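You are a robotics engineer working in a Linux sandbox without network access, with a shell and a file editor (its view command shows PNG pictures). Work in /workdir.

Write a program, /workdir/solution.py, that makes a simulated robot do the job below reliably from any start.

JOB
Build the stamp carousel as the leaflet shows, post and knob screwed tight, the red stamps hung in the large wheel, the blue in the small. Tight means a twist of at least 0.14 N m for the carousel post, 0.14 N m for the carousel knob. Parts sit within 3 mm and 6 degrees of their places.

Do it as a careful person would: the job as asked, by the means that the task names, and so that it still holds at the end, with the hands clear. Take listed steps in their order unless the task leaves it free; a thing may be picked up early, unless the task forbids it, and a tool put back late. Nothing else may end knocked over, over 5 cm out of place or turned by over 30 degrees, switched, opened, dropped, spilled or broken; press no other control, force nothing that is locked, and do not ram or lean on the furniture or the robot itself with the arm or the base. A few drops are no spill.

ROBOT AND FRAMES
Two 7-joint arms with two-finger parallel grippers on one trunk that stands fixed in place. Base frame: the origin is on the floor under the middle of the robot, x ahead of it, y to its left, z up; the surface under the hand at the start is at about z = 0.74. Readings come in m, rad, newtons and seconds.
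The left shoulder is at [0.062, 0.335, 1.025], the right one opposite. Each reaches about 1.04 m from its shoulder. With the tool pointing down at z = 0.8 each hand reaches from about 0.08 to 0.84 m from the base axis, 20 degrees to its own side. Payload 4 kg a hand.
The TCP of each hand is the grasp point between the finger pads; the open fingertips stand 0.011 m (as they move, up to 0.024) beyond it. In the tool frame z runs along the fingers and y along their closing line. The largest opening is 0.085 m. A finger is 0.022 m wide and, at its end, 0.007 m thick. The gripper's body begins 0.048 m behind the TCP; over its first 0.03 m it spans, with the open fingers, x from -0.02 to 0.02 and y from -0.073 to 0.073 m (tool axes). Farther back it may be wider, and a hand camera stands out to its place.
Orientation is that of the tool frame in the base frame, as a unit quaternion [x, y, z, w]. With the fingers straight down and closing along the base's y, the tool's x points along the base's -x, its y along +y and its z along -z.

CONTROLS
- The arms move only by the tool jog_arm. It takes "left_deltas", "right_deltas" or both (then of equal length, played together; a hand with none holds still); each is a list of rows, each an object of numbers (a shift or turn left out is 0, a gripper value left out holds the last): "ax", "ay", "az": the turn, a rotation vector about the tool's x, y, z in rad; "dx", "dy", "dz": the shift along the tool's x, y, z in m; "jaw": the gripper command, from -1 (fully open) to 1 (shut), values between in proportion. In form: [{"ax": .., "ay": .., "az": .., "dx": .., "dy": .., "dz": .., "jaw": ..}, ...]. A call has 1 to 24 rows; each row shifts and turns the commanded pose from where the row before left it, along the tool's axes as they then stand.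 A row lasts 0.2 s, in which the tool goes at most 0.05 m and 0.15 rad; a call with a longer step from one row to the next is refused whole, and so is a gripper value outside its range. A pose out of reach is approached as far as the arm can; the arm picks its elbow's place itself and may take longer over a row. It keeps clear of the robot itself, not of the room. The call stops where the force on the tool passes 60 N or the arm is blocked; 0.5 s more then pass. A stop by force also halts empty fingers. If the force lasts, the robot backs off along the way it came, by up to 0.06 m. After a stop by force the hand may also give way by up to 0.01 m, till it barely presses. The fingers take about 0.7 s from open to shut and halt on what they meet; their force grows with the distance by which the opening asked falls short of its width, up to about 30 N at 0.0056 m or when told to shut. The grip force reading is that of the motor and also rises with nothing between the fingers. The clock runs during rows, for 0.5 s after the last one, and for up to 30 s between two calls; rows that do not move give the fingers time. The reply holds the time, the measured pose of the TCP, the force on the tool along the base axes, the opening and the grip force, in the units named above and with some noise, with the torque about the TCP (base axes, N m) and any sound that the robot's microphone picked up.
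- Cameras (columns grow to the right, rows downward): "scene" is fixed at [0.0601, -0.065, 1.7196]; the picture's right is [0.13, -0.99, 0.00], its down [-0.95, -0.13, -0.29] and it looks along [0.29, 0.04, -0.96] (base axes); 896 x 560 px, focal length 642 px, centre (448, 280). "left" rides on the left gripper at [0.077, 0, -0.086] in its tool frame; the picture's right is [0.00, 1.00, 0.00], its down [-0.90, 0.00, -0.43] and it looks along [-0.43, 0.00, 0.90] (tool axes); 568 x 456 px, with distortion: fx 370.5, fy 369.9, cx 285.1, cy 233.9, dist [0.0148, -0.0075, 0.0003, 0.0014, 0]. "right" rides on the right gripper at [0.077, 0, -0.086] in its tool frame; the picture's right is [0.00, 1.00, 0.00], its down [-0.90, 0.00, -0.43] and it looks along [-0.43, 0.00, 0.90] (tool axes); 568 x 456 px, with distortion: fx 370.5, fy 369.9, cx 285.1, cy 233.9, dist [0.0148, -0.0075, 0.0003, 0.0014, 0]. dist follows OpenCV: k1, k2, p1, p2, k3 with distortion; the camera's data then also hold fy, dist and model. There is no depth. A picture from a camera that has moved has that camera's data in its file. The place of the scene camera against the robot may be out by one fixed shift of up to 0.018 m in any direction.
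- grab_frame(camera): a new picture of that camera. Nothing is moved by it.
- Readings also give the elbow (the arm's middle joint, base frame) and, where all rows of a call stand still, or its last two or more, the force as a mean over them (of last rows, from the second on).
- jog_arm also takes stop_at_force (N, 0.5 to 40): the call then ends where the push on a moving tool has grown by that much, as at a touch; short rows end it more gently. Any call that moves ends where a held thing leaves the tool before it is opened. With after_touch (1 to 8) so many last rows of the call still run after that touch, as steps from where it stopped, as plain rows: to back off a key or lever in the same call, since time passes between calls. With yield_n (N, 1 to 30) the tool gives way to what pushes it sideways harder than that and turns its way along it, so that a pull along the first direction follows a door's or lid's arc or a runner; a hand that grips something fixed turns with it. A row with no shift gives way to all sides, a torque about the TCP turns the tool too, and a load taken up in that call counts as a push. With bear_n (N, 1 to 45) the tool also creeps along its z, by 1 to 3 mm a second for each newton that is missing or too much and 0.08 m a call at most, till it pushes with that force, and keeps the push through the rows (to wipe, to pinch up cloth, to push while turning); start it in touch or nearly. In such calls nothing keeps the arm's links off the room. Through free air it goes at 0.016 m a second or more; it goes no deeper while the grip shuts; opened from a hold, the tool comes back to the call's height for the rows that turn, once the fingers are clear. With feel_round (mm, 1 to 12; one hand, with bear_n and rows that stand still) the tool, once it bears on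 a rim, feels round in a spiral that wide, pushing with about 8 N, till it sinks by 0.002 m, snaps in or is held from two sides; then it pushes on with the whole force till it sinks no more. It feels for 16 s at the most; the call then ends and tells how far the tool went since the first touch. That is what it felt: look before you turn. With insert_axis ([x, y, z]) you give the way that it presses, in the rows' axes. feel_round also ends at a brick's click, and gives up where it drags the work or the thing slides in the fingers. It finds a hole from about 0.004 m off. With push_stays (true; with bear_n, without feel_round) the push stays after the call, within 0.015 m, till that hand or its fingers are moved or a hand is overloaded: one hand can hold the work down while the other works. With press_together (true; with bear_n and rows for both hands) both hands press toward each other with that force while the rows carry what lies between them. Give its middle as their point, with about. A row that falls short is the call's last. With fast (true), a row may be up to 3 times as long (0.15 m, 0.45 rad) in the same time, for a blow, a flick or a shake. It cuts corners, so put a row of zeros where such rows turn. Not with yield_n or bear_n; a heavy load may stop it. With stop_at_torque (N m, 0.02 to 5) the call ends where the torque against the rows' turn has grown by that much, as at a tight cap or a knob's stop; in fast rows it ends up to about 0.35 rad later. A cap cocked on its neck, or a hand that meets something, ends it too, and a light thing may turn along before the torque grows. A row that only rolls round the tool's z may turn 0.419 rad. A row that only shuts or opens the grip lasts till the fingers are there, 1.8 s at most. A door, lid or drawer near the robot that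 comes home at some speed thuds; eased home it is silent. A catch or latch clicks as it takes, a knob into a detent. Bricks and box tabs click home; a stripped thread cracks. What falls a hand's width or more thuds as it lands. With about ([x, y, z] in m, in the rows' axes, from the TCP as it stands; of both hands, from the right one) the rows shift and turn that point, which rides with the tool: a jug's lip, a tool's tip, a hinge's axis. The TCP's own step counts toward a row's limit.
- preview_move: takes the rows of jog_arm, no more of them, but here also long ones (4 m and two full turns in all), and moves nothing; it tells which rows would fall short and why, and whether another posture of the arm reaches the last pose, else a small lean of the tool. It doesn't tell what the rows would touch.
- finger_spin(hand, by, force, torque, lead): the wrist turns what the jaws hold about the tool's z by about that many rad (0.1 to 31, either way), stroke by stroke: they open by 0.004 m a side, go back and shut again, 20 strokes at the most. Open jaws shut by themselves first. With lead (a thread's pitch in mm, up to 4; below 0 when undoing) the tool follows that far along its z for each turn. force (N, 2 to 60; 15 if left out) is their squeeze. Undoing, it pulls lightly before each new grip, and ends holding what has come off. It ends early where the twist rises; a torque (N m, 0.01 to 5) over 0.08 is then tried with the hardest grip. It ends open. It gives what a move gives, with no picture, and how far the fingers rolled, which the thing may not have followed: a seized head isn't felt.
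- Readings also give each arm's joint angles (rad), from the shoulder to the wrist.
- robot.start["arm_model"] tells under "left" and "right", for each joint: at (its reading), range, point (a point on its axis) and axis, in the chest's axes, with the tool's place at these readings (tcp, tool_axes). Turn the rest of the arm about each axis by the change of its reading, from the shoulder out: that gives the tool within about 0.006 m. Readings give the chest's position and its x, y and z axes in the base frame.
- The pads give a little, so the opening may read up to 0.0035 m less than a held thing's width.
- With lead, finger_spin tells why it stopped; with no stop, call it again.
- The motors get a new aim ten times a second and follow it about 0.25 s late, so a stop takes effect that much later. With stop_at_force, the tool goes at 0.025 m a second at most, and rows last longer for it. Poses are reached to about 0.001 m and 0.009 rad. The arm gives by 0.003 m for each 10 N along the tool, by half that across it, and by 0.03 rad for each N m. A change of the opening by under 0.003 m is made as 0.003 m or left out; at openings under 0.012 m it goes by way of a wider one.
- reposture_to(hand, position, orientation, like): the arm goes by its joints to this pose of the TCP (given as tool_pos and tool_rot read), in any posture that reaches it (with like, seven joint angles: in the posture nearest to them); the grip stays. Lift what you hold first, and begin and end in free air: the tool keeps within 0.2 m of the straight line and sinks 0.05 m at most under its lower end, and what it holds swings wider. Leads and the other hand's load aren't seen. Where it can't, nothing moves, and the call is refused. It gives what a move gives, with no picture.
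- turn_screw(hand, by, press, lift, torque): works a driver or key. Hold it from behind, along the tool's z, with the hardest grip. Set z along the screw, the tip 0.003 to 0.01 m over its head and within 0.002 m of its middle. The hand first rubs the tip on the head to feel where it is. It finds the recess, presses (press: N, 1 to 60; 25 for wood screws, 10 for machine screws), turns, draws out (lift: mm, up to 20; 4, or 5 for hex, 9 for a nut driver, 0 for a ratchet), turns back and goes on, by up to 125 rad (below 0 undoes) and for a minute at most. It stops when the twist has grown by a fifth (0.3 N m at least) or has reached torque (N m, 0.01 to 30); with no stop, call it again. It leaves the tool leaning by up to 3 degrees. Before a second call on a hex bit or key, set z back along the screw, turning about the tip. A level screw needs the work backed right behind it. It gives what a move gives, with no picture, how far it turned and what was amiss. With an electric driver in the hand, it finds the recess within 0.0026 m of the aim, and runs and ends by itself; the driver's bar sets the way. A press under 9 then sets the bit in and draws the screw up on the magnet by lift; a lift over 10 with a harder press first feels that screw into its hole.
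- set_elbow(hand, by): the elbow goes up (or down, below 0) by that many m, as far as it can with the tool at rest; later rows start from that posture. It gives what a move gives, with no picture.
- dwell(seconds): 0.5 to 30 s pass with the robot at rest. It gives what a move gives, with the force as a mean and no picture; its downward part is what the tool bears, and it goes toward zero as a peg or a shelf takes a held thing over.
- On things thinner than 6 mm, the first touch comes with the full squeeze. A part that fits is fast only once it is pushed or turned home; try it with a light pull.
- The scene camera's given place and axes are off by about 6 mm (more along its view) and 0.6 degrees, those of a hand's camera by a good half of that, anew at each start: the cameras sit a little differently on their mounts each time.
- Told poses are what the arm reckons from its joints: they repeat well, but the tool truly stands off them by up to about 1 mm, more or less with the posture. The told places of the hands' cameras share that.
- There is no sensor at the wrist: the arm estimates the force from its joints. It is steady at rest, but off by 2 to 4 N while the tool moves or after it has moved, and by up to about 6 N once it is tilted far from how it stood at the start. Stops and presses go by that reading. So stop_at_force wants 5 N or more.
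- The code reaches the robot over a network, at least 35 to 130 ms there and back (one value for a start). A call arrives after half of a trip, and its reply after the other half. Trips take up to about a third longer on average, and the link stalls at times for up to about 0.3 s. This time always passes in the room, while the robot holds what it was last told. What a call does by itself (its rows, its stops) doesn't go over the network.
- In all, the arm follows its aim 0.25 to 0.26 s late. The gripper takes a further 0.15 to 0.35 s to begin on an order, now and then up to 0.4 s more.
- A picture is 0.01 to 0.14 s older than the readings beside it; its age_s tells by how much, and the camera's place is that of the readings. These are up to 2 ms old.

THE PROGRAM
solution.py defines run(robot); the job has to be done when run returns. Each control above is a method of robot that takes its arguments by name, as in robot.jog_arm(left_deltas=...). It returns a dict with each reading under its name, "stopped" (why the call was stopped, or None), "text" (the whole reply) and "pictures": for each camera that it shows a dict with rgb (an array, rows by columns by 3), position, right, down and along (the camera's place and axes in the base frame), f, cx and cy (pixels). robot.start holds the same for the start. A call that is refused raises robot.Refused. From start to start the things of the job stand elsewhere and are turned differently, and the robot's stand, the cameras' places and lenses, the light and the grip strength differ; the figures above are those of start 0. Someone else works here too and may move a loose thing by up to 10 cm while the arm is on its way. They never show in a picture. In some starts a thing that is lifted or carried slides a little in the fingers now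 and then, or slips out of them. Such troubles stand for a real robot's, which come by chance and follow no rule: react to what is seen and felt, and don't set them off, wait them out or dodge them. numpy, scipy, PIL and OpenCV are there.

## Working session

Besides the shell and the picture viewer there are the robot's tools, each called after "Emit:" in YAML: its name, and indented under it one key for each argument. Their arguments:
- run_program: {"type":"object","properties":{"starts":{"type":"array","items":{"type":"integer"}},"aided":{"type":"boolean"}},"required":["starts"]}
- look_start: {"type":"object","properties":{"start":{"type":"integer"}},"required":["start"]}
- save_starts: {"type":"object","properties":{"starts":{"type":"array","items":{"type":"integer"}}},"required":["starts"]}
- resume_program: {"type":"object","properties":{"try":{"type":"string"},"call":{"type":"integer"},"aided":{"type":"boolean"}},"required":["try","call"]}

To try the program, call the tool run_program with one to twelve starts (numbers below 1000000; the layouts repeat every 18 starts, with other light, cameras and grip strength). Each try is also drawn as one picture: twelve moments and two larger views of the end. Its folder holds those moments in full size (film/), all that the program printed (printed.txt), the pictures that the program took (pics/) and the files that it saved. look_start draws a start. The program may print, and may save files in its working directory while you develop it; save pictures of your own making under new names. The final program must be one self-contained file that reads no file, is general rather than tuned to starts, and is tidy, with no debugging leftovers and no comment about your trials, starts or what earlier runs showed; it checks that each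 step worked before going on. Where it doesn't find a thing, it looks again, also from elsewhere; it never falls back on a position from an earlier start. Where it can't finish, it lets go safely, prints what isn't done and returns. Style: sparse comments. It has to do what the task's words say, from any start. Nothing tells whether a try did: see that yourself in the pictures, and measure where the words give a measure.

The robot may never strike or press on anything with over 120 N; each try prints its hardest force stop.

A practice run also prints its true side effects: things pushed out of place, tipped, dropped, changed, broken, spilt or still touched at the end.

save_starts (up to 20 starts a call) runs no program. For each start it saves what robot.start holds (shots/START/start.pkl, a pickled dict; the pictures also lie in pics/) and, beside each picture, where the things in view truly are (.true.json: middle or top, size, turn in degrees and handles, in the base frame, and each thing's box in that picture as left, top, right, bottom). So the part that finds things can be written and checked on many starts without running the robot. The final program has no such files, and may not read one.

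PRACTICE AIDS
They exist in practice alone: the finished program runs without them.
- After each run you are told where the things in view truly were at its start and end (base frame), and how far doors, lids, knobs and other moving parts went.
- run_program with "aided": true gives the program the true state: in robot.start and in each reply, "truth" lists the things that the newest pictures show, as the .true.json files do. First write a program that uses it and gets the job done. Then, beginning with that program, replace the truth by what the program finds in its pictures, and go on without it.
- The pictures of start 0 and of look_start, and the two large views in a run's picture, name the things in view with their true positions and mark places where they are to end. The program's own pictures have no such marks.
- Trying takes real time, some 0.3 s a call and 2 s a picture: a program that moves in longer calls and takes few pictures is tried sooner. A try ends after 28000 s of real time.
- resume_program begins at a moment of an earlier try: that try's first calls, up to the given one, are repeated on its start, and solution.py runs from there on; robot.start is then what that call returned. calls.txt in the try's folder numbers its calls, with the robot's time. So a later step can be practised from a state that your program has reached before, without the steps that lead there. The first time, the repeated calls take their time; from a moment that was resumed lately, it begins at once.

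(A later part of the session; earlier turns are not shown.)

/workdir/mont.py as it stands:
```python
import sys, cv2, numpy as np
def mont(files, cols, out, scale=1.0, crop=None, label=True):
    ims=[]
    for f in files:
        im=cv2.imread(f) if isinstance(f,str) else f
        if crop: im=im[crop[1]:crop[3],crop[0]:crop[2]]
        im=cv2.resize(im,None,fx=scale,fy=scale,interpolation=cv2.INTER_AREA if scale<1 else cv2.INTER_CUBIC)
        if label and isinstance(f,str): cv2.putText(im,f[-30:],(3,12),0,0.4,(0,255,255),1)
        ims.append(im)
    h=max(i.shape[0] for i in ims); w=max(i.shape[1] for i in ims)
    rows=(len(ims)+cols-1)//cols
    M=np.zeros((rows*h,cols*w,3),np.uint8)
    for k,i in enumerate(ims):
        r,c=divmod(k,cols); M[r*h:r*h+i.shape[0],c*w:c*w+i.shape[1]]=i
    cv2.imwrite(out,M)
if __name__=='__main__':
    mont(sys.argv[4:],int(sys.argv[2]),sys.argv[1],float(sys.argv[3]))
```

View /workdir/view/m0.png

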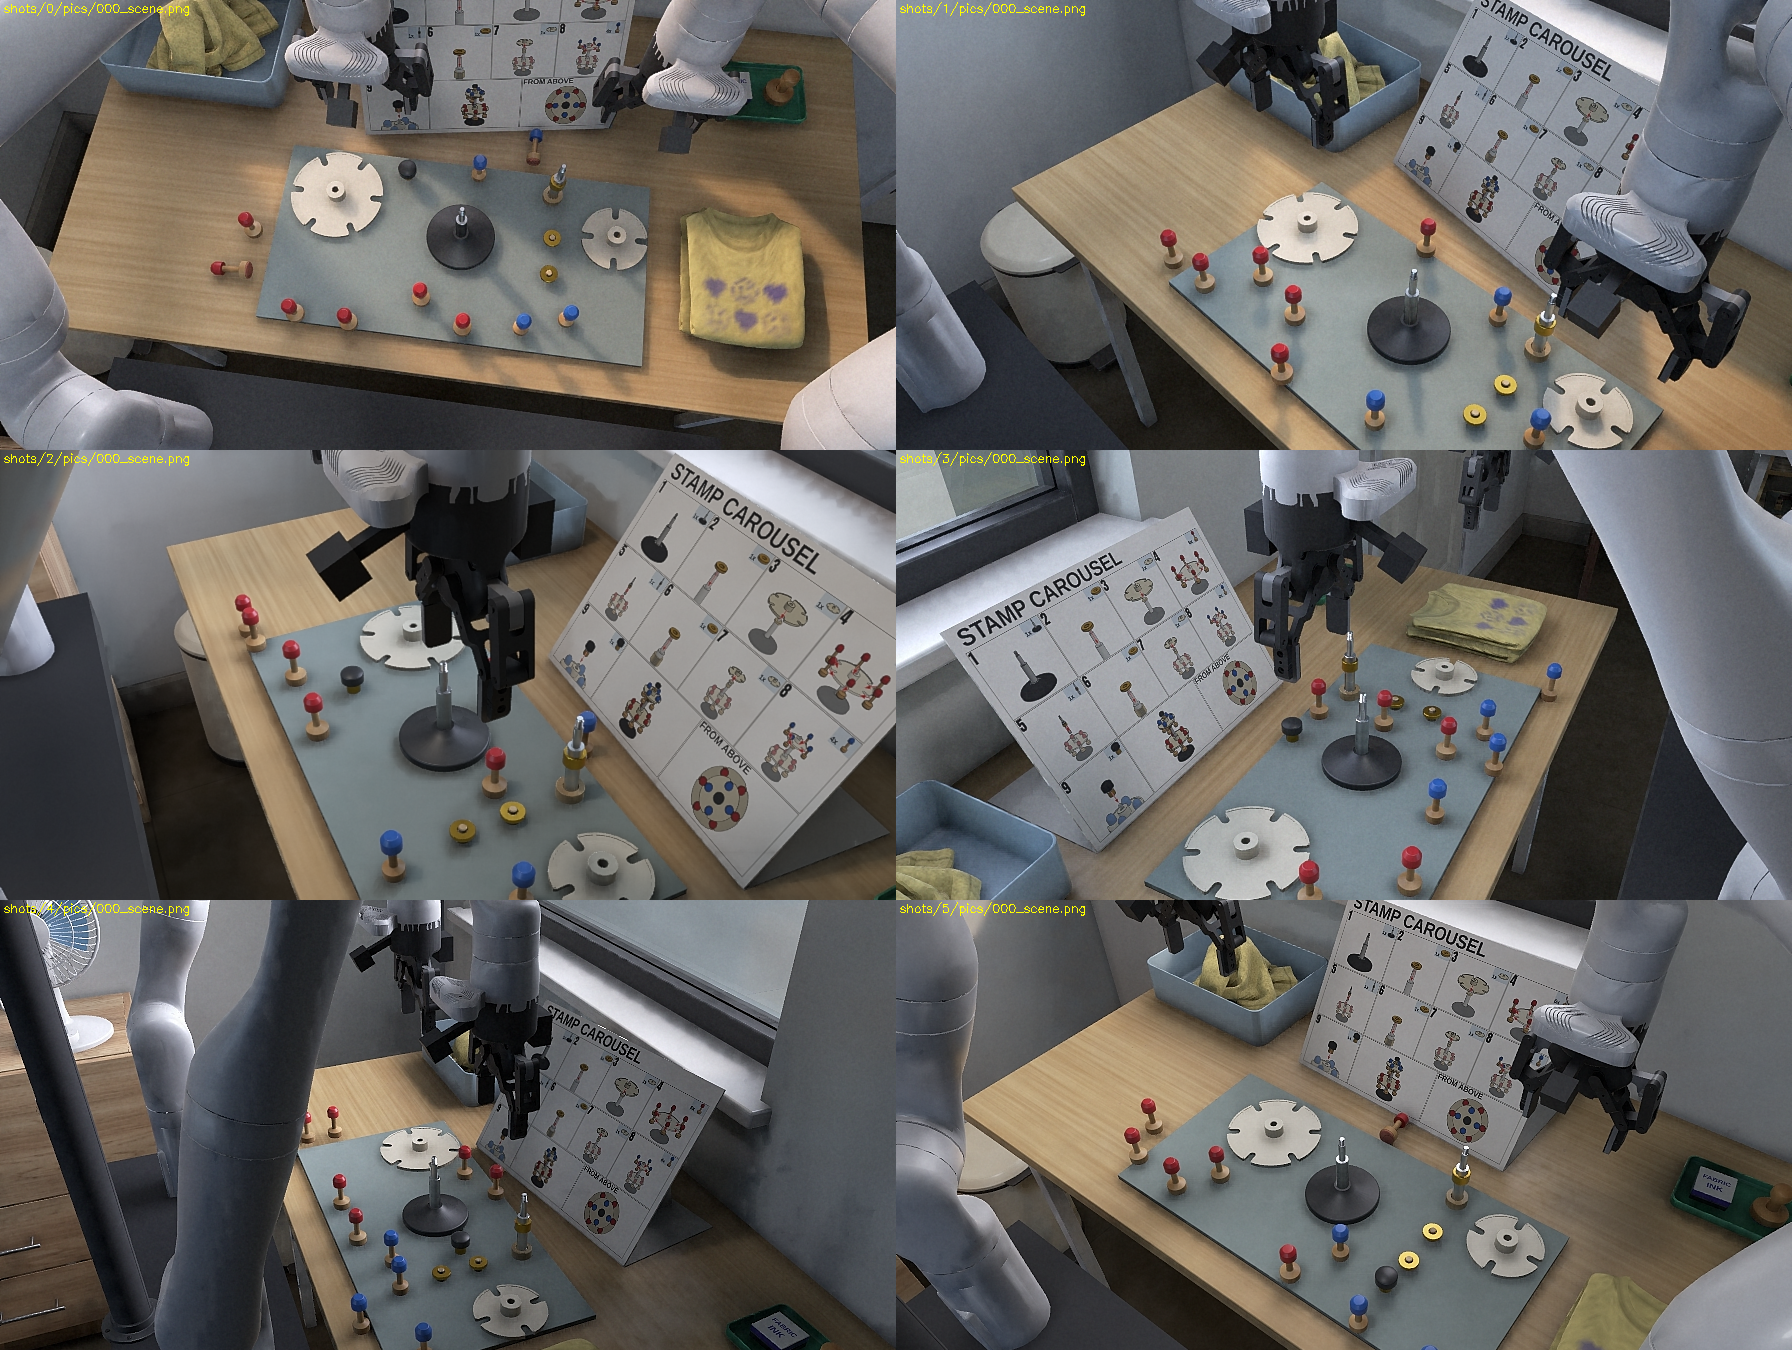

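View /workdir/view/m1.png

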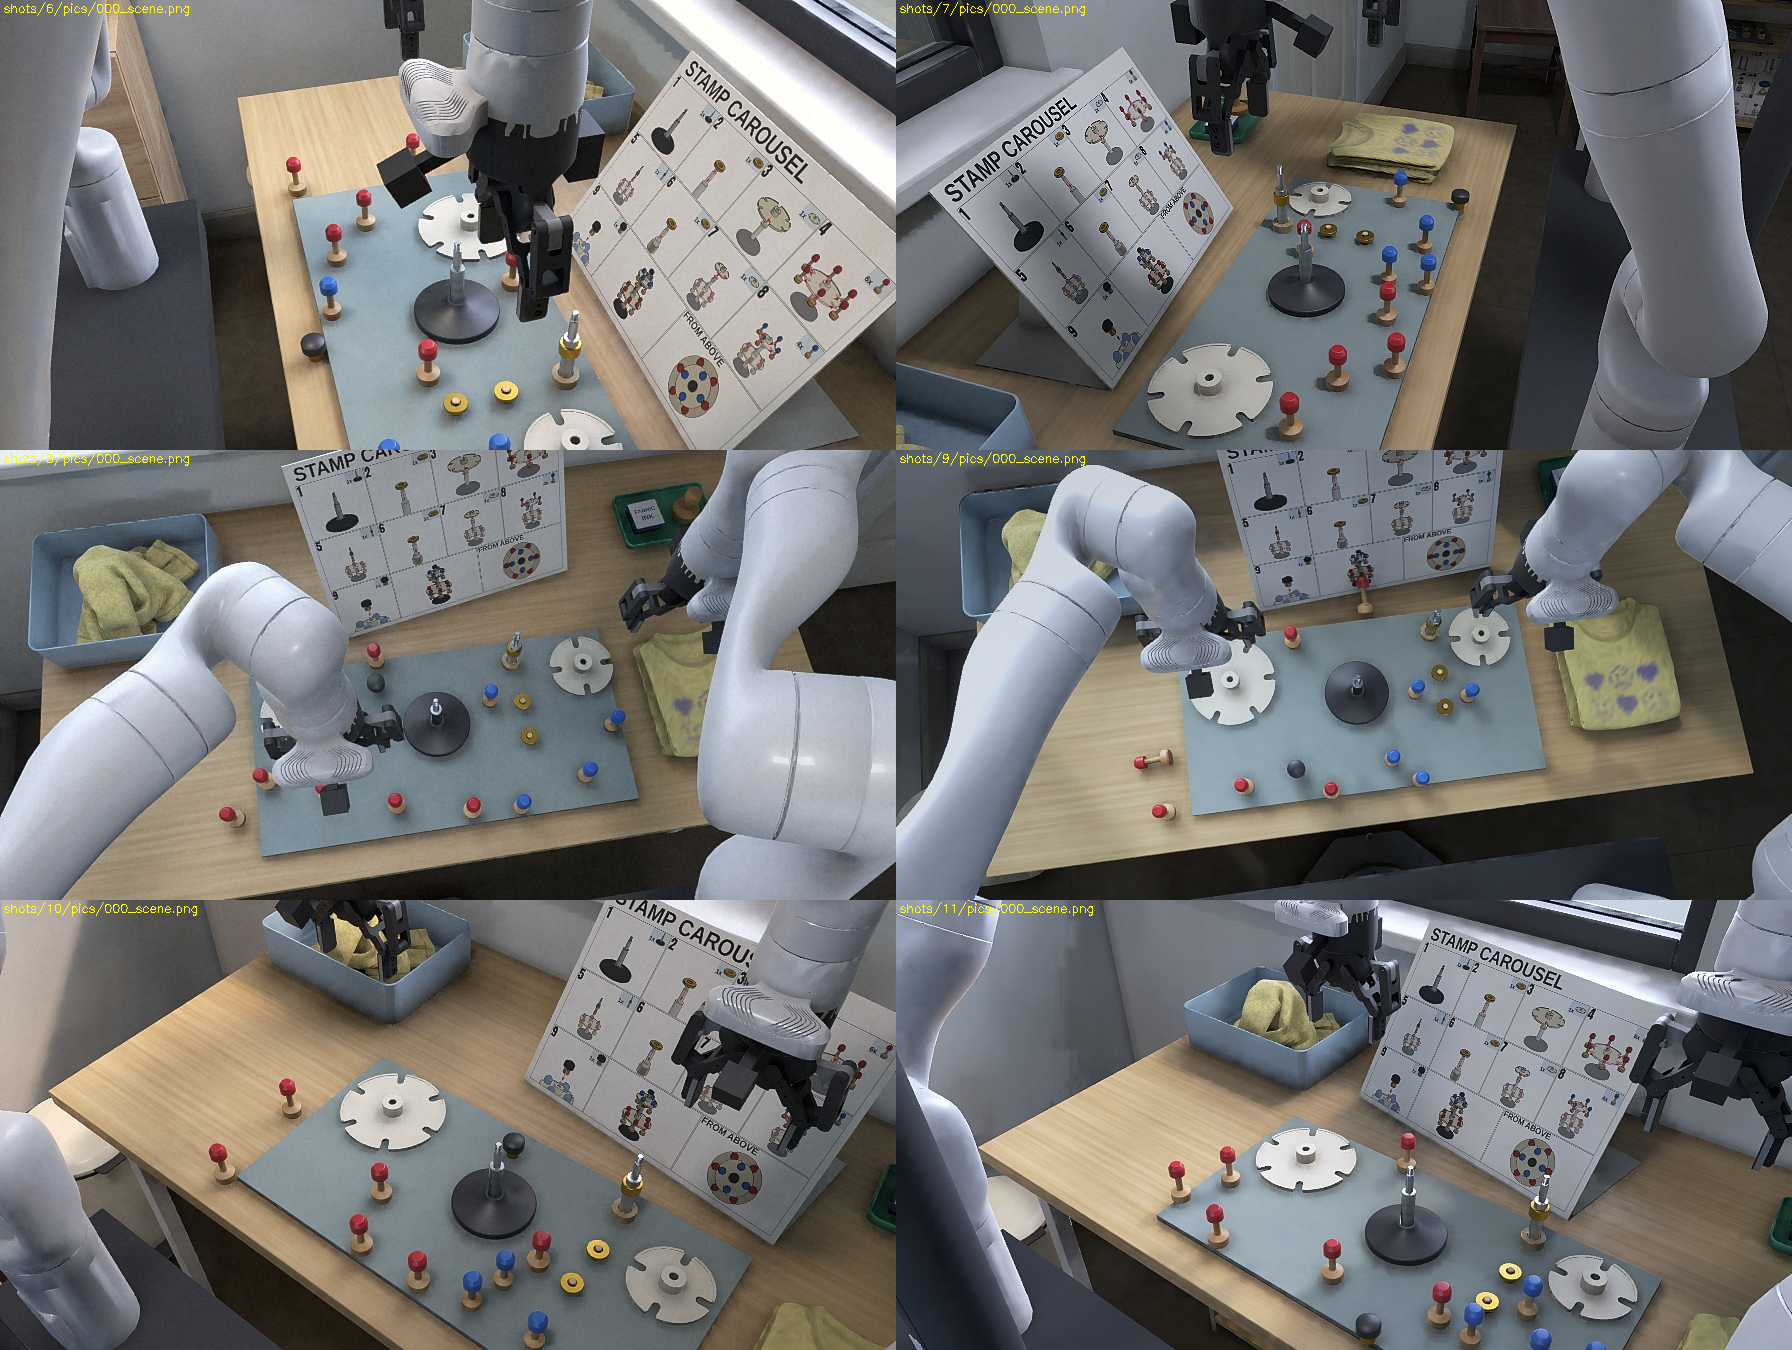

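View /workdir/view/m2.png

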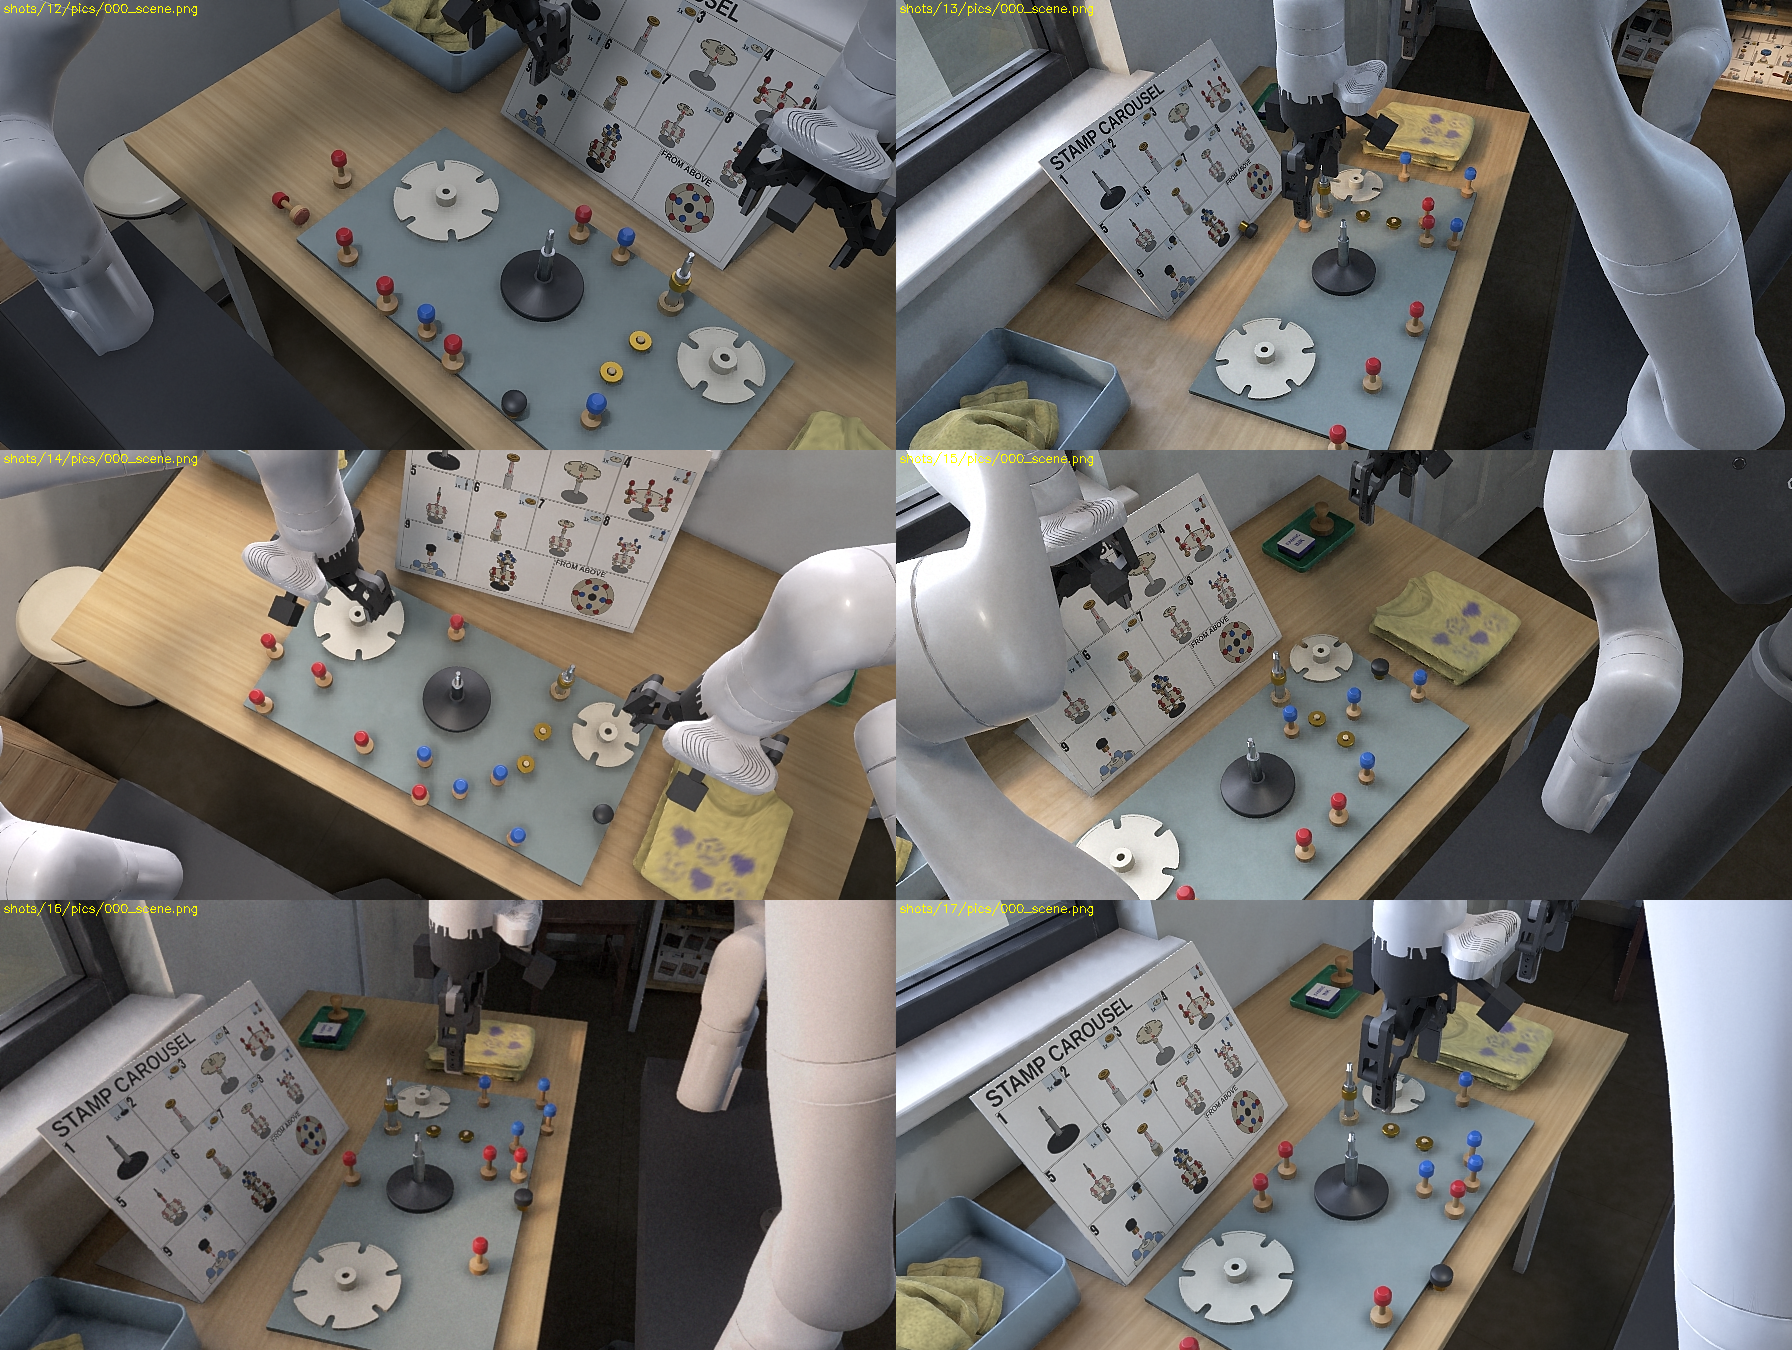

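Emit:
look_start:
  start: 2

```text
time: 0.0
left_tool_pos: [0.451, 0.0896, 1.0685]
left_tool_rot: [0.0, 1.0, 0.0, 0.001]
left_force: [0.0, 0.0, 0.0]
left_torque: [0.0, 0.0, 0.0]
left_opening: 0.0851
left_grasp_force: 0.0
left_joint angles: [0.3, 0.386, -0.384, 1.333, 0.143, 1.449, 2.466]
left_elbow: [0.211, 0.29, 1.4151]
right_tool_pos: [0.4352, -0.3257, 1.0554]
right_tool_rot: [0.0, 1.0, 0.0, 0.0]
right_force: [0.0, 0.0, 0.0]
right_torque: [0.0, 0.0, 0.0]
right_opening: 0.0851
right_grasp_force: 0.1
right_joint angles: [-0.922, 0.651, -1.62, 1.618, 0.651, 1.564, 2.424]
right_elbow: [0.2021, -0.5359, 1.3629]
chest position: [0.0, -0.0002, 1.0248]
chest axes: [[1.0, 0.0004, 0.0], [-0.0004, 1.0, 0.0], [0.0, 0.0, 1.0]]
pictures: runs/002_start2/pics/000_scene.png, runs/002_start2/pics/000_right.png, runs/002_start2/pics/000_left.png
```

```bash
cd /workdir; python3 -c "
import cv2,numpy as np
im=cv2.imread('shots/17/pics/000_scene.png')
src=np.float32([[76,195],[295,42],[385,208],[233,385]])
H=cv2.getPerspectiveTransform(src,np.float32([[0,0],[1400,0],[1400,1000],[0,1000]]))
cv2.imwrite('view/leaf.png',cv2.warpPerspective(im,H,(1400,1000),flags=cv2.INTER_CUBIC))
"
python3 - <<'E'
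import pickle,numpy as np
np.set_printoptions(precision=3,suppress=True)
for i in range(18):
    s=pickle.load(open(f'/workdir/shots/{i}/start.pkl','rb'))
    p=s['pictures']
    print(i,s['left_tool_pos'],s['left_tool_rot'],s['right_tool_pos'],s['chest position'],s['chest axes'][0],'| scene',p['scene']['position'],p['scene']['f'],p['scene']['rgb'].shape,'| L',p['left']['f'],p['left']['rgb'].shape,p['left'].get('model'),p['left'].get('dist'),p['right']['f'],p['left']['position']-s['left_tool_pos'],p['left']['along'])
    print('    ',s['left_joint angles'],s['right_joint angles'],s['arm_model']['left']['point'][1])
E
```

```text
0 [0.4532, 0.0763, 1.0816] [0.0, 1.0, 0.0, 0.0] [0.4838, -0.2481, 1.0535] [-0.0, 0.0, 1.0248] [1.0, 0.0004, 0.0] | scene [ 0.06  -0.065  1.72 ] 642.3 (560, 896, 3) | L 370.5 (456, 568, 3) radial [ 0.015 -0.007  0.     0.001  0.   ] 370.5 [-0.078  0.     0.087] [ 0.43   0.001 -0.903]
     [0.36, 0.4, -0.337, 1.264, 0.129, 1.499, 2.461] [-0.496, 0.504, -1.105, 1.454, 0.45, 1.456, 2.532] [0.0619, 0.335, 0.0]
1 [0.4512, 0.0863, 1.0638] [0.0, 1.0, 0.0, 0.0] [0.4482, -0.3084, 1.0566] [0.0, -0.0, 1.0249] [1.0, 0.0004, 0.0] | scene [ 0.021 -0.415  1.535] 755.0 (560, 896, 3) | L 370.5 (456, 568, 3) radial [ 0.015 -0.007  0.     0.001  0.   ] 370.5 [-0.075 -0.     0.087] [ 0.43  -0.001 -0.903]
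     [0.323, 0.391, -0.356, 1.339, 0.134, 1.436, 2.47] [-0.841, 0.63, -1.545, 1.576, 0.63, 1.548, 2.431] [0.0617, 0.3351, 0.0]
2 [0.451, 0.0896, 1.0685] [0.0, 1.0, 0.0, 0.001] [0.4352, -0.3257, 1.0554] [0.0, -0.0002, 1.0248] [1.0, 0.0004, 0.0] | scene [ 0.255 -0.714  1.382] 769.3 (560, 896, 3) | L 370.5 (456, 568, 3) radial [ 0.015 -0.007  0.     0.001  0.   ] 370.5 [-0.076  0.001  0.087] [ 0.432  0.    -0.902]
     [0.3, 0.386, -0.384, 1.333, 0.143, 1.449, 2.466] [-0.922, 0.651, -1.62, 1.618, 0.651, 1.564, 2.424] [0.0616, 0.3351, 0.0]
3 [0.4787, 0.2572, 1.0563] [0.0, 1.0, 0.0, 0.0] [0.4867, -0.2424, 1.0083] [-0.0, -0.0, 1.0247] [1.0, 0.0, 0.0] | scene [0.207 0.743 1.389] 715.6 (560, 896, 3) | L 370.5 (456, 568, 3) radial [ 0.015 -0.007  0.     0.001  0.   ] 370.5 [-0.077 -0.001  0.087] [ 0.431  0.003 -0.902]
     [-0.581, 0.567, -1.276, 1.464, 0.541, 1.506, 2.459] [-0.497, 0.581, -1.147, 1.548, 0.538, 1.361, 2.44] [0.057, 0.3345, 0.0]
4 [0.4343, 0.1495, 1.0663] [-0.001, 1.0, 0.0, 0.0] [0.426, -0.1734, 1.0682] [0.0001, 0.0, 1.0248] [1.0, 0.0004, 0.0] | scene [ 0.089 -0.906  1.517] 769.3 (560, 896, 3) | L 370.5 (456, 568, 3) radial [ 0.015 -0.007  0.     0.001  0.   ] 370.5 [-0.077  0.001  0.087] [ 0.432 -0.002 -0.902]
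     [-0.065, 0.335, -0.721, 1.475, 0.222, 1.414, 2.477] [-0.197, 0.305, -0.812, 1.525, 0.222, 1.405, 2.515] [0.0597, 0.3354, 0.0]
5 [0.4822, 0.3421, 1.0553] [0.0, 1.0, 0.0, 0.0] [0.5195, -0.1582, 1.014] [-0.0, -0.0001, 1.0249] [1.0, 0.0004, 0.0] | scene [-0.047 -0.277  1.513] 678.3 (560, 896, 3) | L 370.5 (456, 568, 3) radial [ 0.015 -0.007  0.     0.001  0.   ] 370.5 [-0.077 -0.002  0.087] [ 0.432 -0.002 -0.902]
     [0.754, 0.431, 1.185, 1.529, -0.4, 1.452, -2.695] [-0.044, 0.546, -0.681, 1.349, 0.342, 1.363, 2.506] [0.0637, 0.3339, 0.0]
6 [0.4689, 0.3476, 1.0183] [0.0, 1.0, 0.0, 0.0] [0.4403, -0.1329, 1.0499] [-0.0, -0.0002, 1.0247] [1.0, 0.0004, 0.0] | scene [ 0.283 -0.525  1.439] 748.1 (560, 896, 3) | L 370.5 (456, 568, 3) radial [ 0.015 -0.007  0.     0.001  0.   ] 370.5 [-0.077 -0.001  0.086] [ 0.432  0.002 -0.902]
     [0.789, 0.449, 1.229, 1.662, -0.431, 1.34, -2.632] [0.021, 0.363, -0.654, 1.48, 0.222, 1.374, 2.456] [0.0638, 0.3338, 0.0]
7 [0.4933, 0.2283, 1.0629] [-0.001, 1.0, 0.0, 0.0] [0.4378, -0.1401, 1.0477] [0.0001, -0.0001, 1.0248] [1.0, 0.0004, 0.0] | scene [0.194 0.819 1.386] 700.7 (560, 896, 3) | L 370.5 (456, 568, 3) radial [ 0.015 -0.007  0.     0.001  0.   ] 370.5 [-0.077  0.001  0.087] [ 0.431  0.002 -0.903]
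     [-0.288, 0.435, -0.808, 1.388, 0.311, 1.45, 2.632] [0.009, 0.347, -0.642, 1.504, 0.209, 1.36, 2.477] [0.0585, 0.3352, 0.0]
8 [0.3744, 0.0318, 1.0244] [0.0, 1.0, 0.0, 0.0] [0.4869, -0.3952, 1.0116] [0.0001, -0.0001, 1.0249] [1.0, 0.0, 0.0] | scene [ 0.161 -0.052  1.725] 629.4 (560, 896, 3) | L 370.5 (456, 568, 3) radial [ 0.015 -0.007  0.     0.001  0.   ] 370.5 [-0.076 -0.001  0.087] [ 0.43   0.001 -0.903]
     [0.663, 0.325, -0.127, 1.539, 0.042, 1.281, 2.346] [0.449, 0.4, 0.869, 1.6, -0.314, 1.288, -2.67] [0.0633, 0.3342, 0.0]
9 [0.5058, 0.1985, 1.0144] [0.001, 1.0, 0.001, 0.002] [0.5038, -0.2035, 1.0212] [0.0001, 0.0001, 1.0249] [1.0, 0.0004, 0.0] | scene [0.232 0.06  1.775] 608.2 (560, 896, 3) | L 370.5 (456, 568, 3) radial [ 0.015 -0.007  0.     0.001  0.   ] 370.5 [-0.076 -0.     0.087] [ 0.433  0.004 -0.902]
     [-0.105, 0.468, -0.614, 1.445, 0.276, 1.314, 2.616] [-0.297, 0.552, -0.956, 1.436, 0.454, 1.382, 2.466] [0.0594, 0.3353, 0.0]
10 [0.504, 0.2939, 1.0101] [0.0, 1.0, 0.0, 0.0] [0.5159, -0.1714, 1.0281] [-0.0001, 0.0001, 1.0248] [1.0, 0.0, 0.0] | scene [-0.049 -0.262  1.556] 769.3 (560, 896, 3) | L 370.5 (456, 568, 3) radial [ 0.015 -0.007  0.     0.001  0.   ] 370.5 [-0.076  0.001  0.086] [ 0.43  -0.    -0.903]
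     [-0.557, 0.555, -1.037, 1.511, 0.483, 1.351, 2.621] [-0.131, 0.55, -0.798, 1.342, 0.387, 1.408, 2.489] [0.0572, 0.3346, 0.0]
11 [0.523, 0.1493, 1.0009] [-0.002, 1.0, 0.0, 0.0] [0.4582, -0.2926, 1.0576] [-0.0001, 0.0, 1.0249] [1.0, 0.0004, 0.0] | scene [-0.152 -0.351  1.442] 746.0 (560, 896, 3) | L 370.5 (456, 568, 3) radial [ 0.015 -0.007  0.     0.001  0.   ] 370.5 [-0.076  0.001  0.087] [ 0.43   0.001 -0.903]
     [-0.028, 0.578, -0.693, 1.351, 0.367, 1.34, 2.473] [-0.763, 0.611, -1.471, 1.539, 0.609, 1.541, 2.435] [0.0598, 0.3354, 0.0]
12 [0.535, 0.0959, 1.0158] [-0.001, 1.0, 0.0, 0.0] [0.5158, -0.2716, 1.0342] [-0.0, 0.0, 1.0248] [1.0, 0.0004, 0.0] | scene [-0.023 -0.355  1.596] 769.3 (560, 896, 3) | L 370.5 (456, 568, 3) radial [ 0.015 -0.007  0.     0.001  0.   ] 370.5 [-0.077  0.001  0.087] [ 0.431  0.001 -0.902]
     [0.194, 0.602, -0.494, 1.19, 0.276, 1.412, 2.484] [-0.55, 0.672, -1.262, 1.405, 0.635, 1.513, 2.464] [0.061, 0.3353, 0.0]
13 [0.5099, 0.1861, 1.0229] [-0.001, 1.0, 0.0, -0.001] [0.4964, -0.2212, 1.0425] [0.0001, -0.0, 1.0249] [1.0, 0.0004, 0.0] | scene [0.27  0.758 1.495] 611.6 (560, 896, 3) | L 370.5 (456, 568, 3) radial [ 0.015 -0.007  0.     0.001  0.   ] 370.5 [-0.076 -0.002  0.085] [ 0.429  0.001 -0.903]
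     [-0.209, 0.555, -0.881, 1.388, 0.426, 1.396, 2.47] [-0.358, 0.515, -0.984, 1.422, 0.428, 1.428, 2.517] [0.0589, 0.3353, 0.0]
14 [0.4983, 0.2166, 0.9986] [-0.001, 1.0, 0.0, 0.0] [0.499, -0.2156, 1.0604] [0.0002, 0.0001, 1.0248] [1.0, 0.0, 0.0] | scene [ 0.236 -0.063  1.693] 618.5 (560, 896, 3) | L 370.5 (456, 568, 3) radial [ 0.015 -0.007  0.     0.001  0.   ] 370.5 [-0.077 -0.001  0.087] [ 0.431 -0.001 -0.902]
     [-0.316, 0.538, -0.908, 1.515, 0.431, 1.302, 2.501] [-0.335, 0.513, -0.988, 1.363, 0.424, 1.485, 2.515] [0.0583, 0.3351, 0.0]
15 [0.5404, 0.0624, 1.0908] [-0.001, 1.0, 0.0, 0.0] [0.5062, -0.4211, 0.9972] [-0.0001, 0.0001, 1.0248] [1.0, 0.0004, 0.0] | scene [-0.034  0.297  1.635] 706.4 (560, 896, 3) | L 370.5 (456, 568, 3) radial [ 0.015 -0.007  0.     0.001  0.   ] 370.5 [-0.076 -0.001  0.086] [ 0.431  0.001 -0.902]
     [0.386, 0.614, -0.278, 0.878, 0.161, 1.665, 2.541] [0.394, 0.494, 0.93, 1.553, -0.405, 1.3, -2.552] [0.062, 0.335, 0.0]
16 [0.4416, 0.1259, 1.0686] [0.0, 1.0, 0.001, -0.001] [0.4123, -0.2043, 1.0823] [0.0001, -0.0, 1.0247] [1.0, 0.0004, 0.0] | scene [0.307 0.755 1.452] 620.9 (560, 896, 3) | L 370.5 (456, 568, 3) radial [ 0.015 -0.007  0.     0.001  0.   ] 370.5 [-0.078  0.001  0.087] [ 0.429  0.001 -0.903]
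     [0.166, 0.335, -0.463, 1.419, 0.148, 1.426, 2.513] [-0.552, 0.375, -1.262, 1.55, 0.358, 1.478, 2.419] [0.0609, 0.3353, 0.0]
17 [0.4437, 0.122, 1.0893] [0.0, 1.0, 0.0, 0.001] [0.4211, -0.1847, 1.0819] [-0.0001, 0.0, 1.0249] [1.0, 0.0, 0.0] | scene [0.204 0.612 1.499] 704.8 (560, 896, 3) | L 370.5 (456, 568, 3) radial [ 0.015 -0.007  0.     0.001  0.   ] 370.5 [-0.078  0.001  0.087] [ 0.43   0.001 -0.903]
     [0.127, 0.344, -0.541, 1.351, 0.176, 1.492, 2.485] [-0.227, 0.274, -0.805, 1.511, 0.199, 1.442, 2.557] [0.0607, 0.3353, 0.0]
```

View /workdir/view/leaf.png

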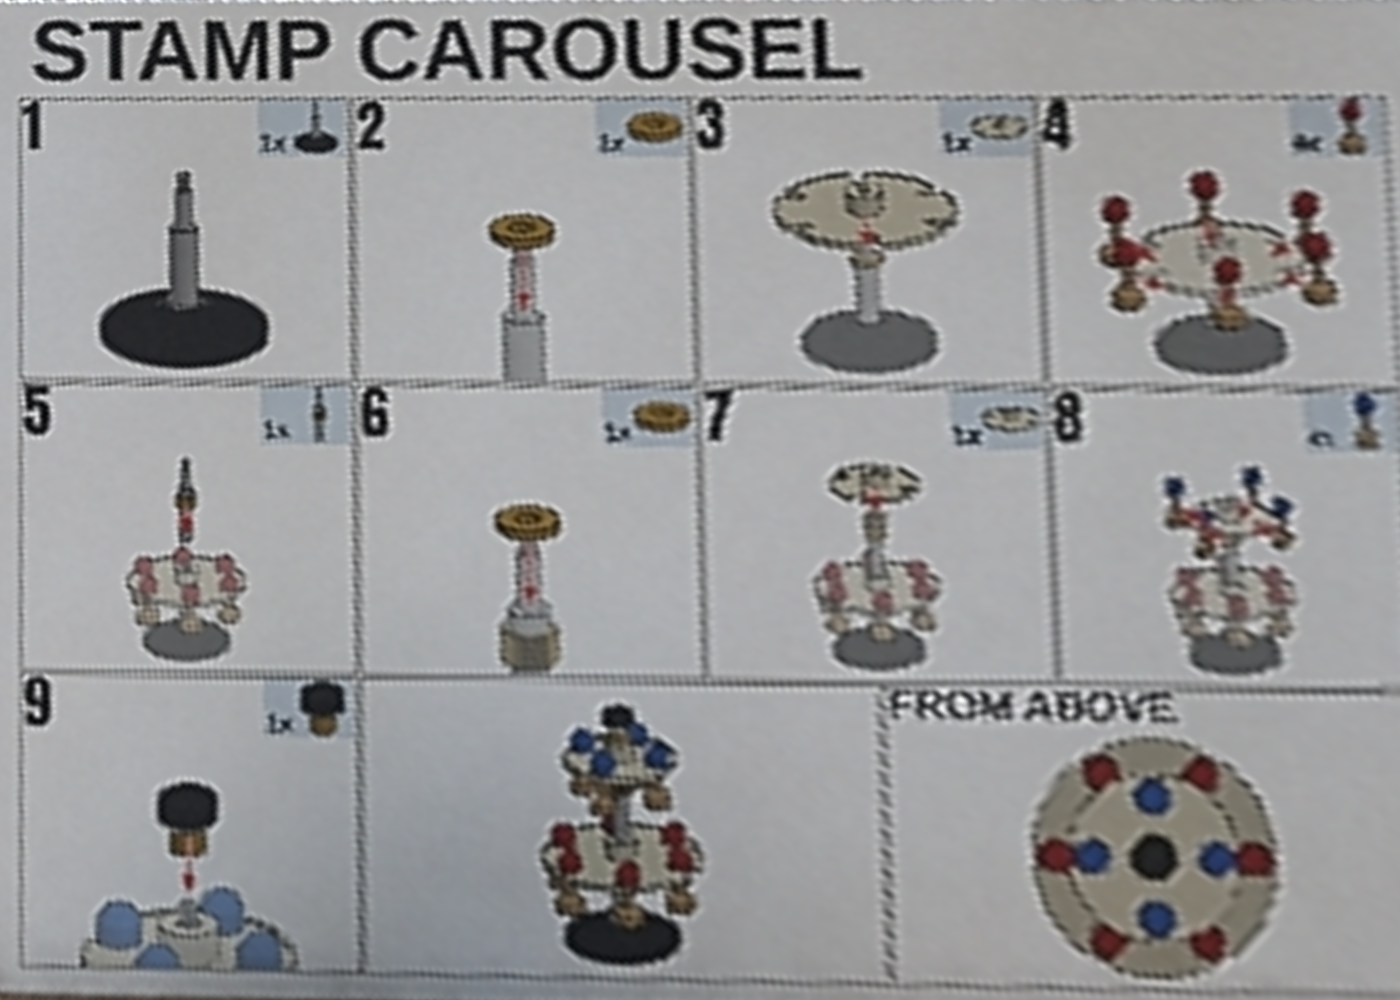

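View /workdir/runs/002_start2/pics/000_scene.png

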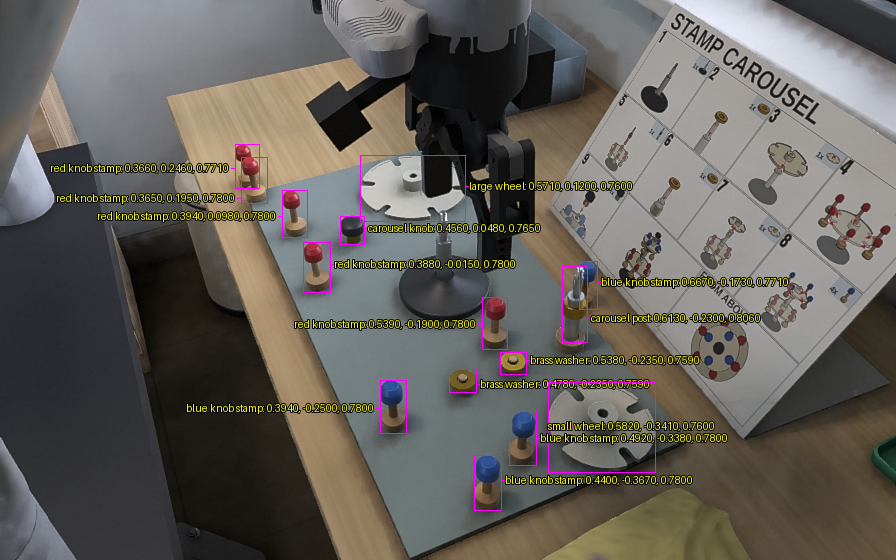

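```bash
cd /workdir; ls -R runs; python3 -c "
from mont import mont
mont([f'shots/{i}/pics/000_{c}.png' for i in range(6) for c in ['left','right']],4,f'view/m0.png',0.8)
"
```

```text
runs:
002_start2

runs/002_start2:
pics

runs/002_start2/pics:
000_left.json
000_left.png
000_right.json
000_right.png
000_scene.json
000_scene.png
```

View /workdir/view/m0.png

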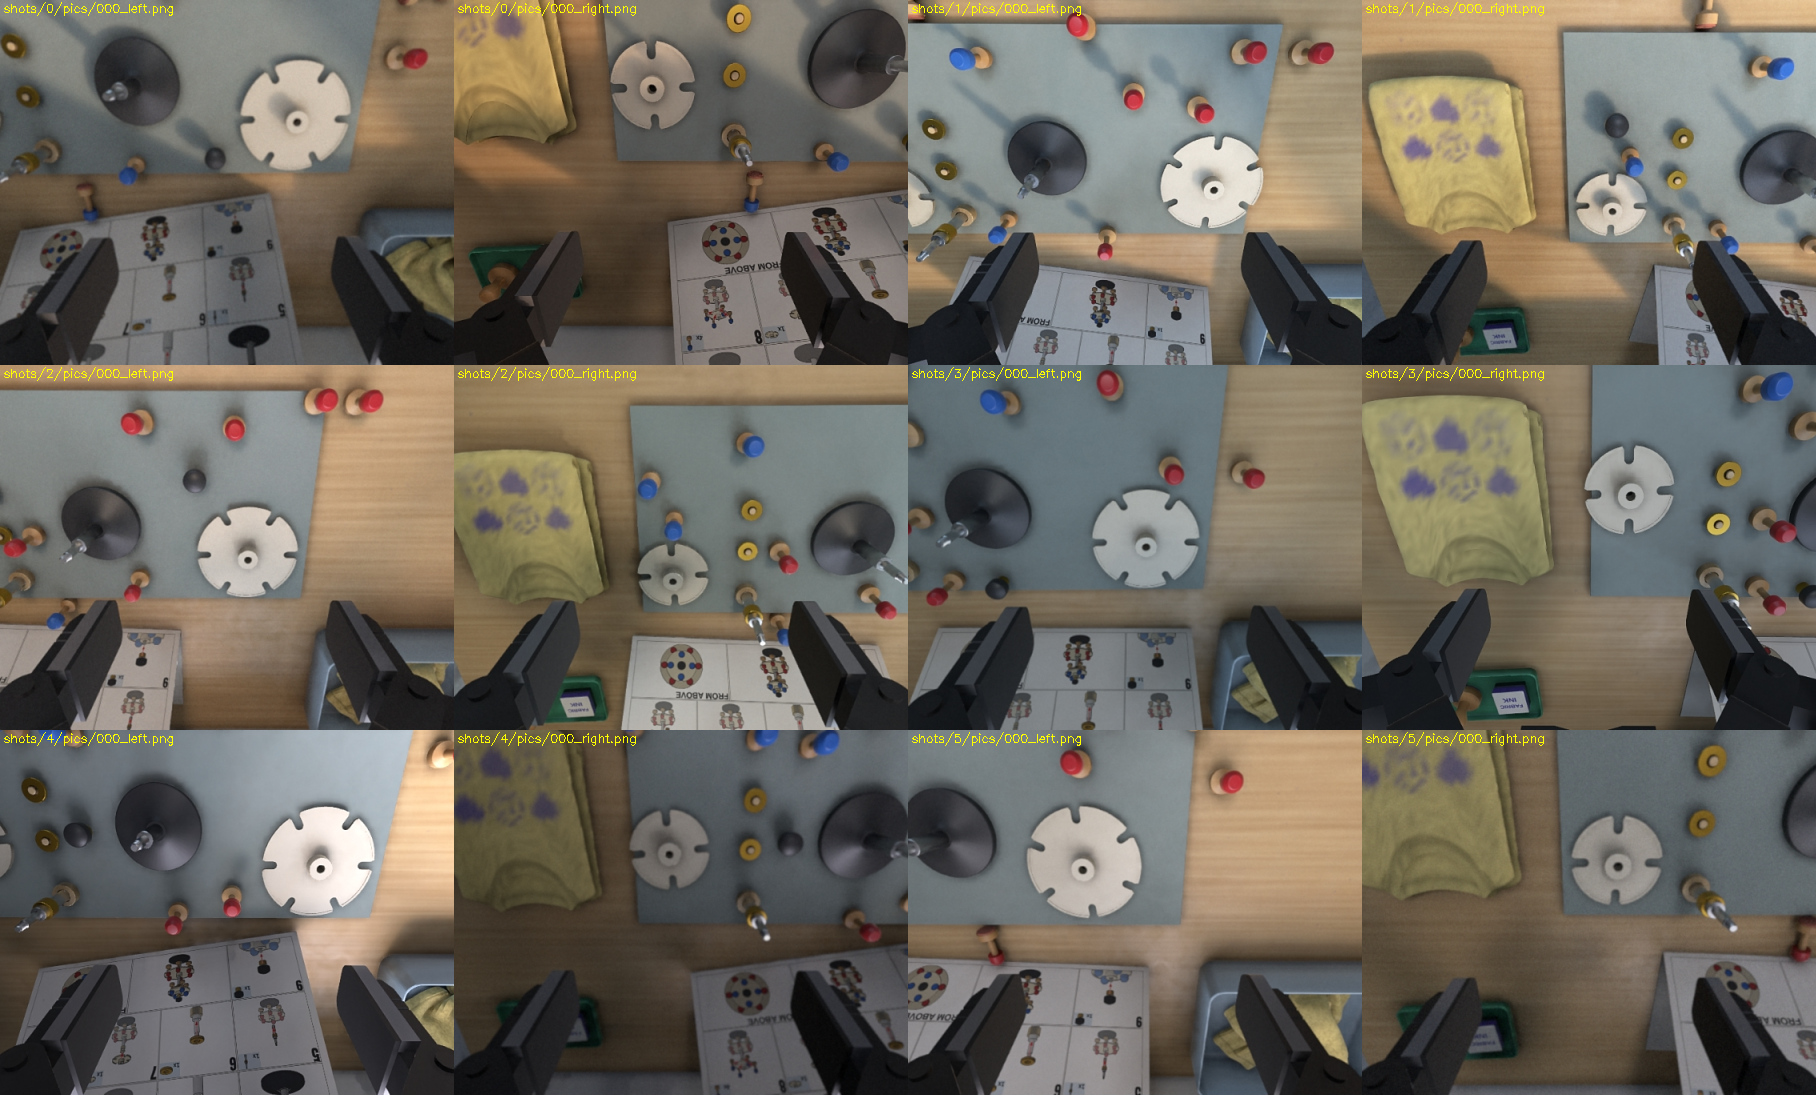

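```bash
cd /workdir; mkdir -p dev; cat > dev/x_lib.py <<'E'
import time, pickle
import numpy as np
import cv2
from scipy.spatial.transform import Rotation as Rot
np.set_printoptions(precision=4, suppress=True, linewidth=200)
DOWN = np.diag([-1.0, 1.0, -1.0])
def rz(a): return Rot.from_rotvec([0, 0, a]).as_matrix()
def rv(v): return Rot.from_rotvec(v).as_matrix()
CAMP = np.array([0.077, 0, -0.086]); CAMA = np.array([-0.431, 0, 0.902])
class Arm:
    def __init__(s, robot, side):
        s.robot, s.side = robot, side
        s.take(robot.start); s.cp, s.cR = s.p.copy(), s.R.copy()
    def take(s, r):
        s.r = r
        s.p = np.array(r[s.side + '_tool_pos']); s.R = Rot.from_quat(r[s.side + '_tool_rot']).as_matrix()
        s.q = np.array(r[s.side + '_joint angles']); s.f = np.array(r[s.side + '_force']); s.w = r[s.side + '_opening']
        return r
    def jog(s, rows, **k):
        t = time.time()
        r = s.take(s.robot.jog_arm(**{s.side + '_deltas': rows}, **k))
        if r['stopped']: print('  stopped:', r['stopped'])
        return r
    def rows(s, p, R, step=0.045, turn=0.14, jaw=None):
        p0, R0 = s.p, s.R
        w = Rot.from_matrix(R0.T @ R).as_rotvec()
        n = int(max(1, np.ceil(np.linalg.norm(p - p0) / step), np.ceil(np.linalg.norm(w) / turn)))
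        out = []
        for i in range(n):
            d = (R0 @ rv(w * i / n)).T @ (p - p0) / n
            row = dict(zip(('dx', 'dy', 'dz', 'ax', 'ay', 'az'), map(float, [*d, *(w / n)])))
            if jaw is not None: row['jaw'] = jaw
            out.append(row)
        return out
    def move(s, p, R=None, step=0.045, turn=0.14, jaw=None, **k):
        p = np.array(p, float); R = s.R if R is None else R
        rows = s.rows(p, R, step, turn, jaw)
        for i in range(0, len(rows), 24):
            r = s.jog(rows[i:i + 24], **k)
            if r['stopped']: break
        e = s.p - p; a = Rot.from_matrix(R @ s.R.T).as_rotvec()
        print(f'{s.side} t={r["time"]:.1f} to {p} err {e*1000} ang {a} q {s.q} f {s.f} w {s.w}')
        return r
    def pic(s, name=None):
        r = s.robot.grab_frame(camera=s.side)
        s.take(r)
        P = r['pictures'][s.side]
        P = dict(P, tp=s.p, tR=s.R, q=s.q, w=s.w, truth=r.get('truth'))
        if name:
            pickle.dump(P, open(name + '.pkl', 'wb'))
            cv2.imwrite(name + '.png', P['rgb'][..., ::-1])
        return P
    def aim(s, target, yaw, tilt, dist):
        R = rz(yaw) @ rv([0, -tilt, 0]) @ DOWN
        p = np.array(target) - R @ (CAMP + CAMA * dist)
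        return p, R
def jaw_for(w): return float(np.clip(1 - 2 * w / 0.085, -1, 1))
E
cat > dev/e1.py <<'E'
def run(robot):
    L, Rr = Arm(robot, 'left'), Arm(robot, 'right')
    print([k for k in robot.start]); print(dir(robot))
    r = L.move([0.35, 0.35, 1.05])
    print(r['text']); print(r.keys(), r['pictures'].keys())
    T = robot.start['truth']; print(T if not isinstance(T, list) else T[:2])
    k = 0
    for name, tgt in [('base', [0.423, -0.035, 0.82]), ('post', [0.513, -0.18, 0.81]), ('washer', [0.378, -0.185, 0.76]), ('small', [0.453, -0.285, 0.76])]:
        for yaw, tilt, d in [(0, -0.3, 0.24), (0, 0.2, 0.22), (0, 0.6, 0.22)]:
            p, R = Rr.aim(tgt, yaw, tilt, d)
            p[2] = max(p[2], 0.89)
            Rr.move([*Rr.p[:2], max(Rr.p[2], p[2])])
            Rr.move(p, R)
            Rr.pic(f'{name}_{k}'); k += 1
    print(Rr.r['text'])
    Rr.move([0.35, -0.35, 1.05], DOWN)
    for name, tgt in [('large', [0.471, 0.17, 0.76]), ('knob', [0.521, 0.06, 0.765]), ('lying', [0.322, 0.313, 0.752]), ('red', [0.394, 0.294, 0.771])]:
        for yaw, tilt, d in [(0, -0.3, 0.22), (0, 0.2, 0.2), (0, 0.6, 0.22)]:
            p, R = L.aim(tgt, yaw, tilt, d)
            p[2] = max(p[2], 0.86)
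            L.move([*L.p[:2], max(L.p[2], p[2])])
            L.move(p, R)
            L.pic(f'{name}_{k}'); k += 1
E
cat dev/x_lib.py dev/e1.py > solution.py
```

```text
(no output)
```

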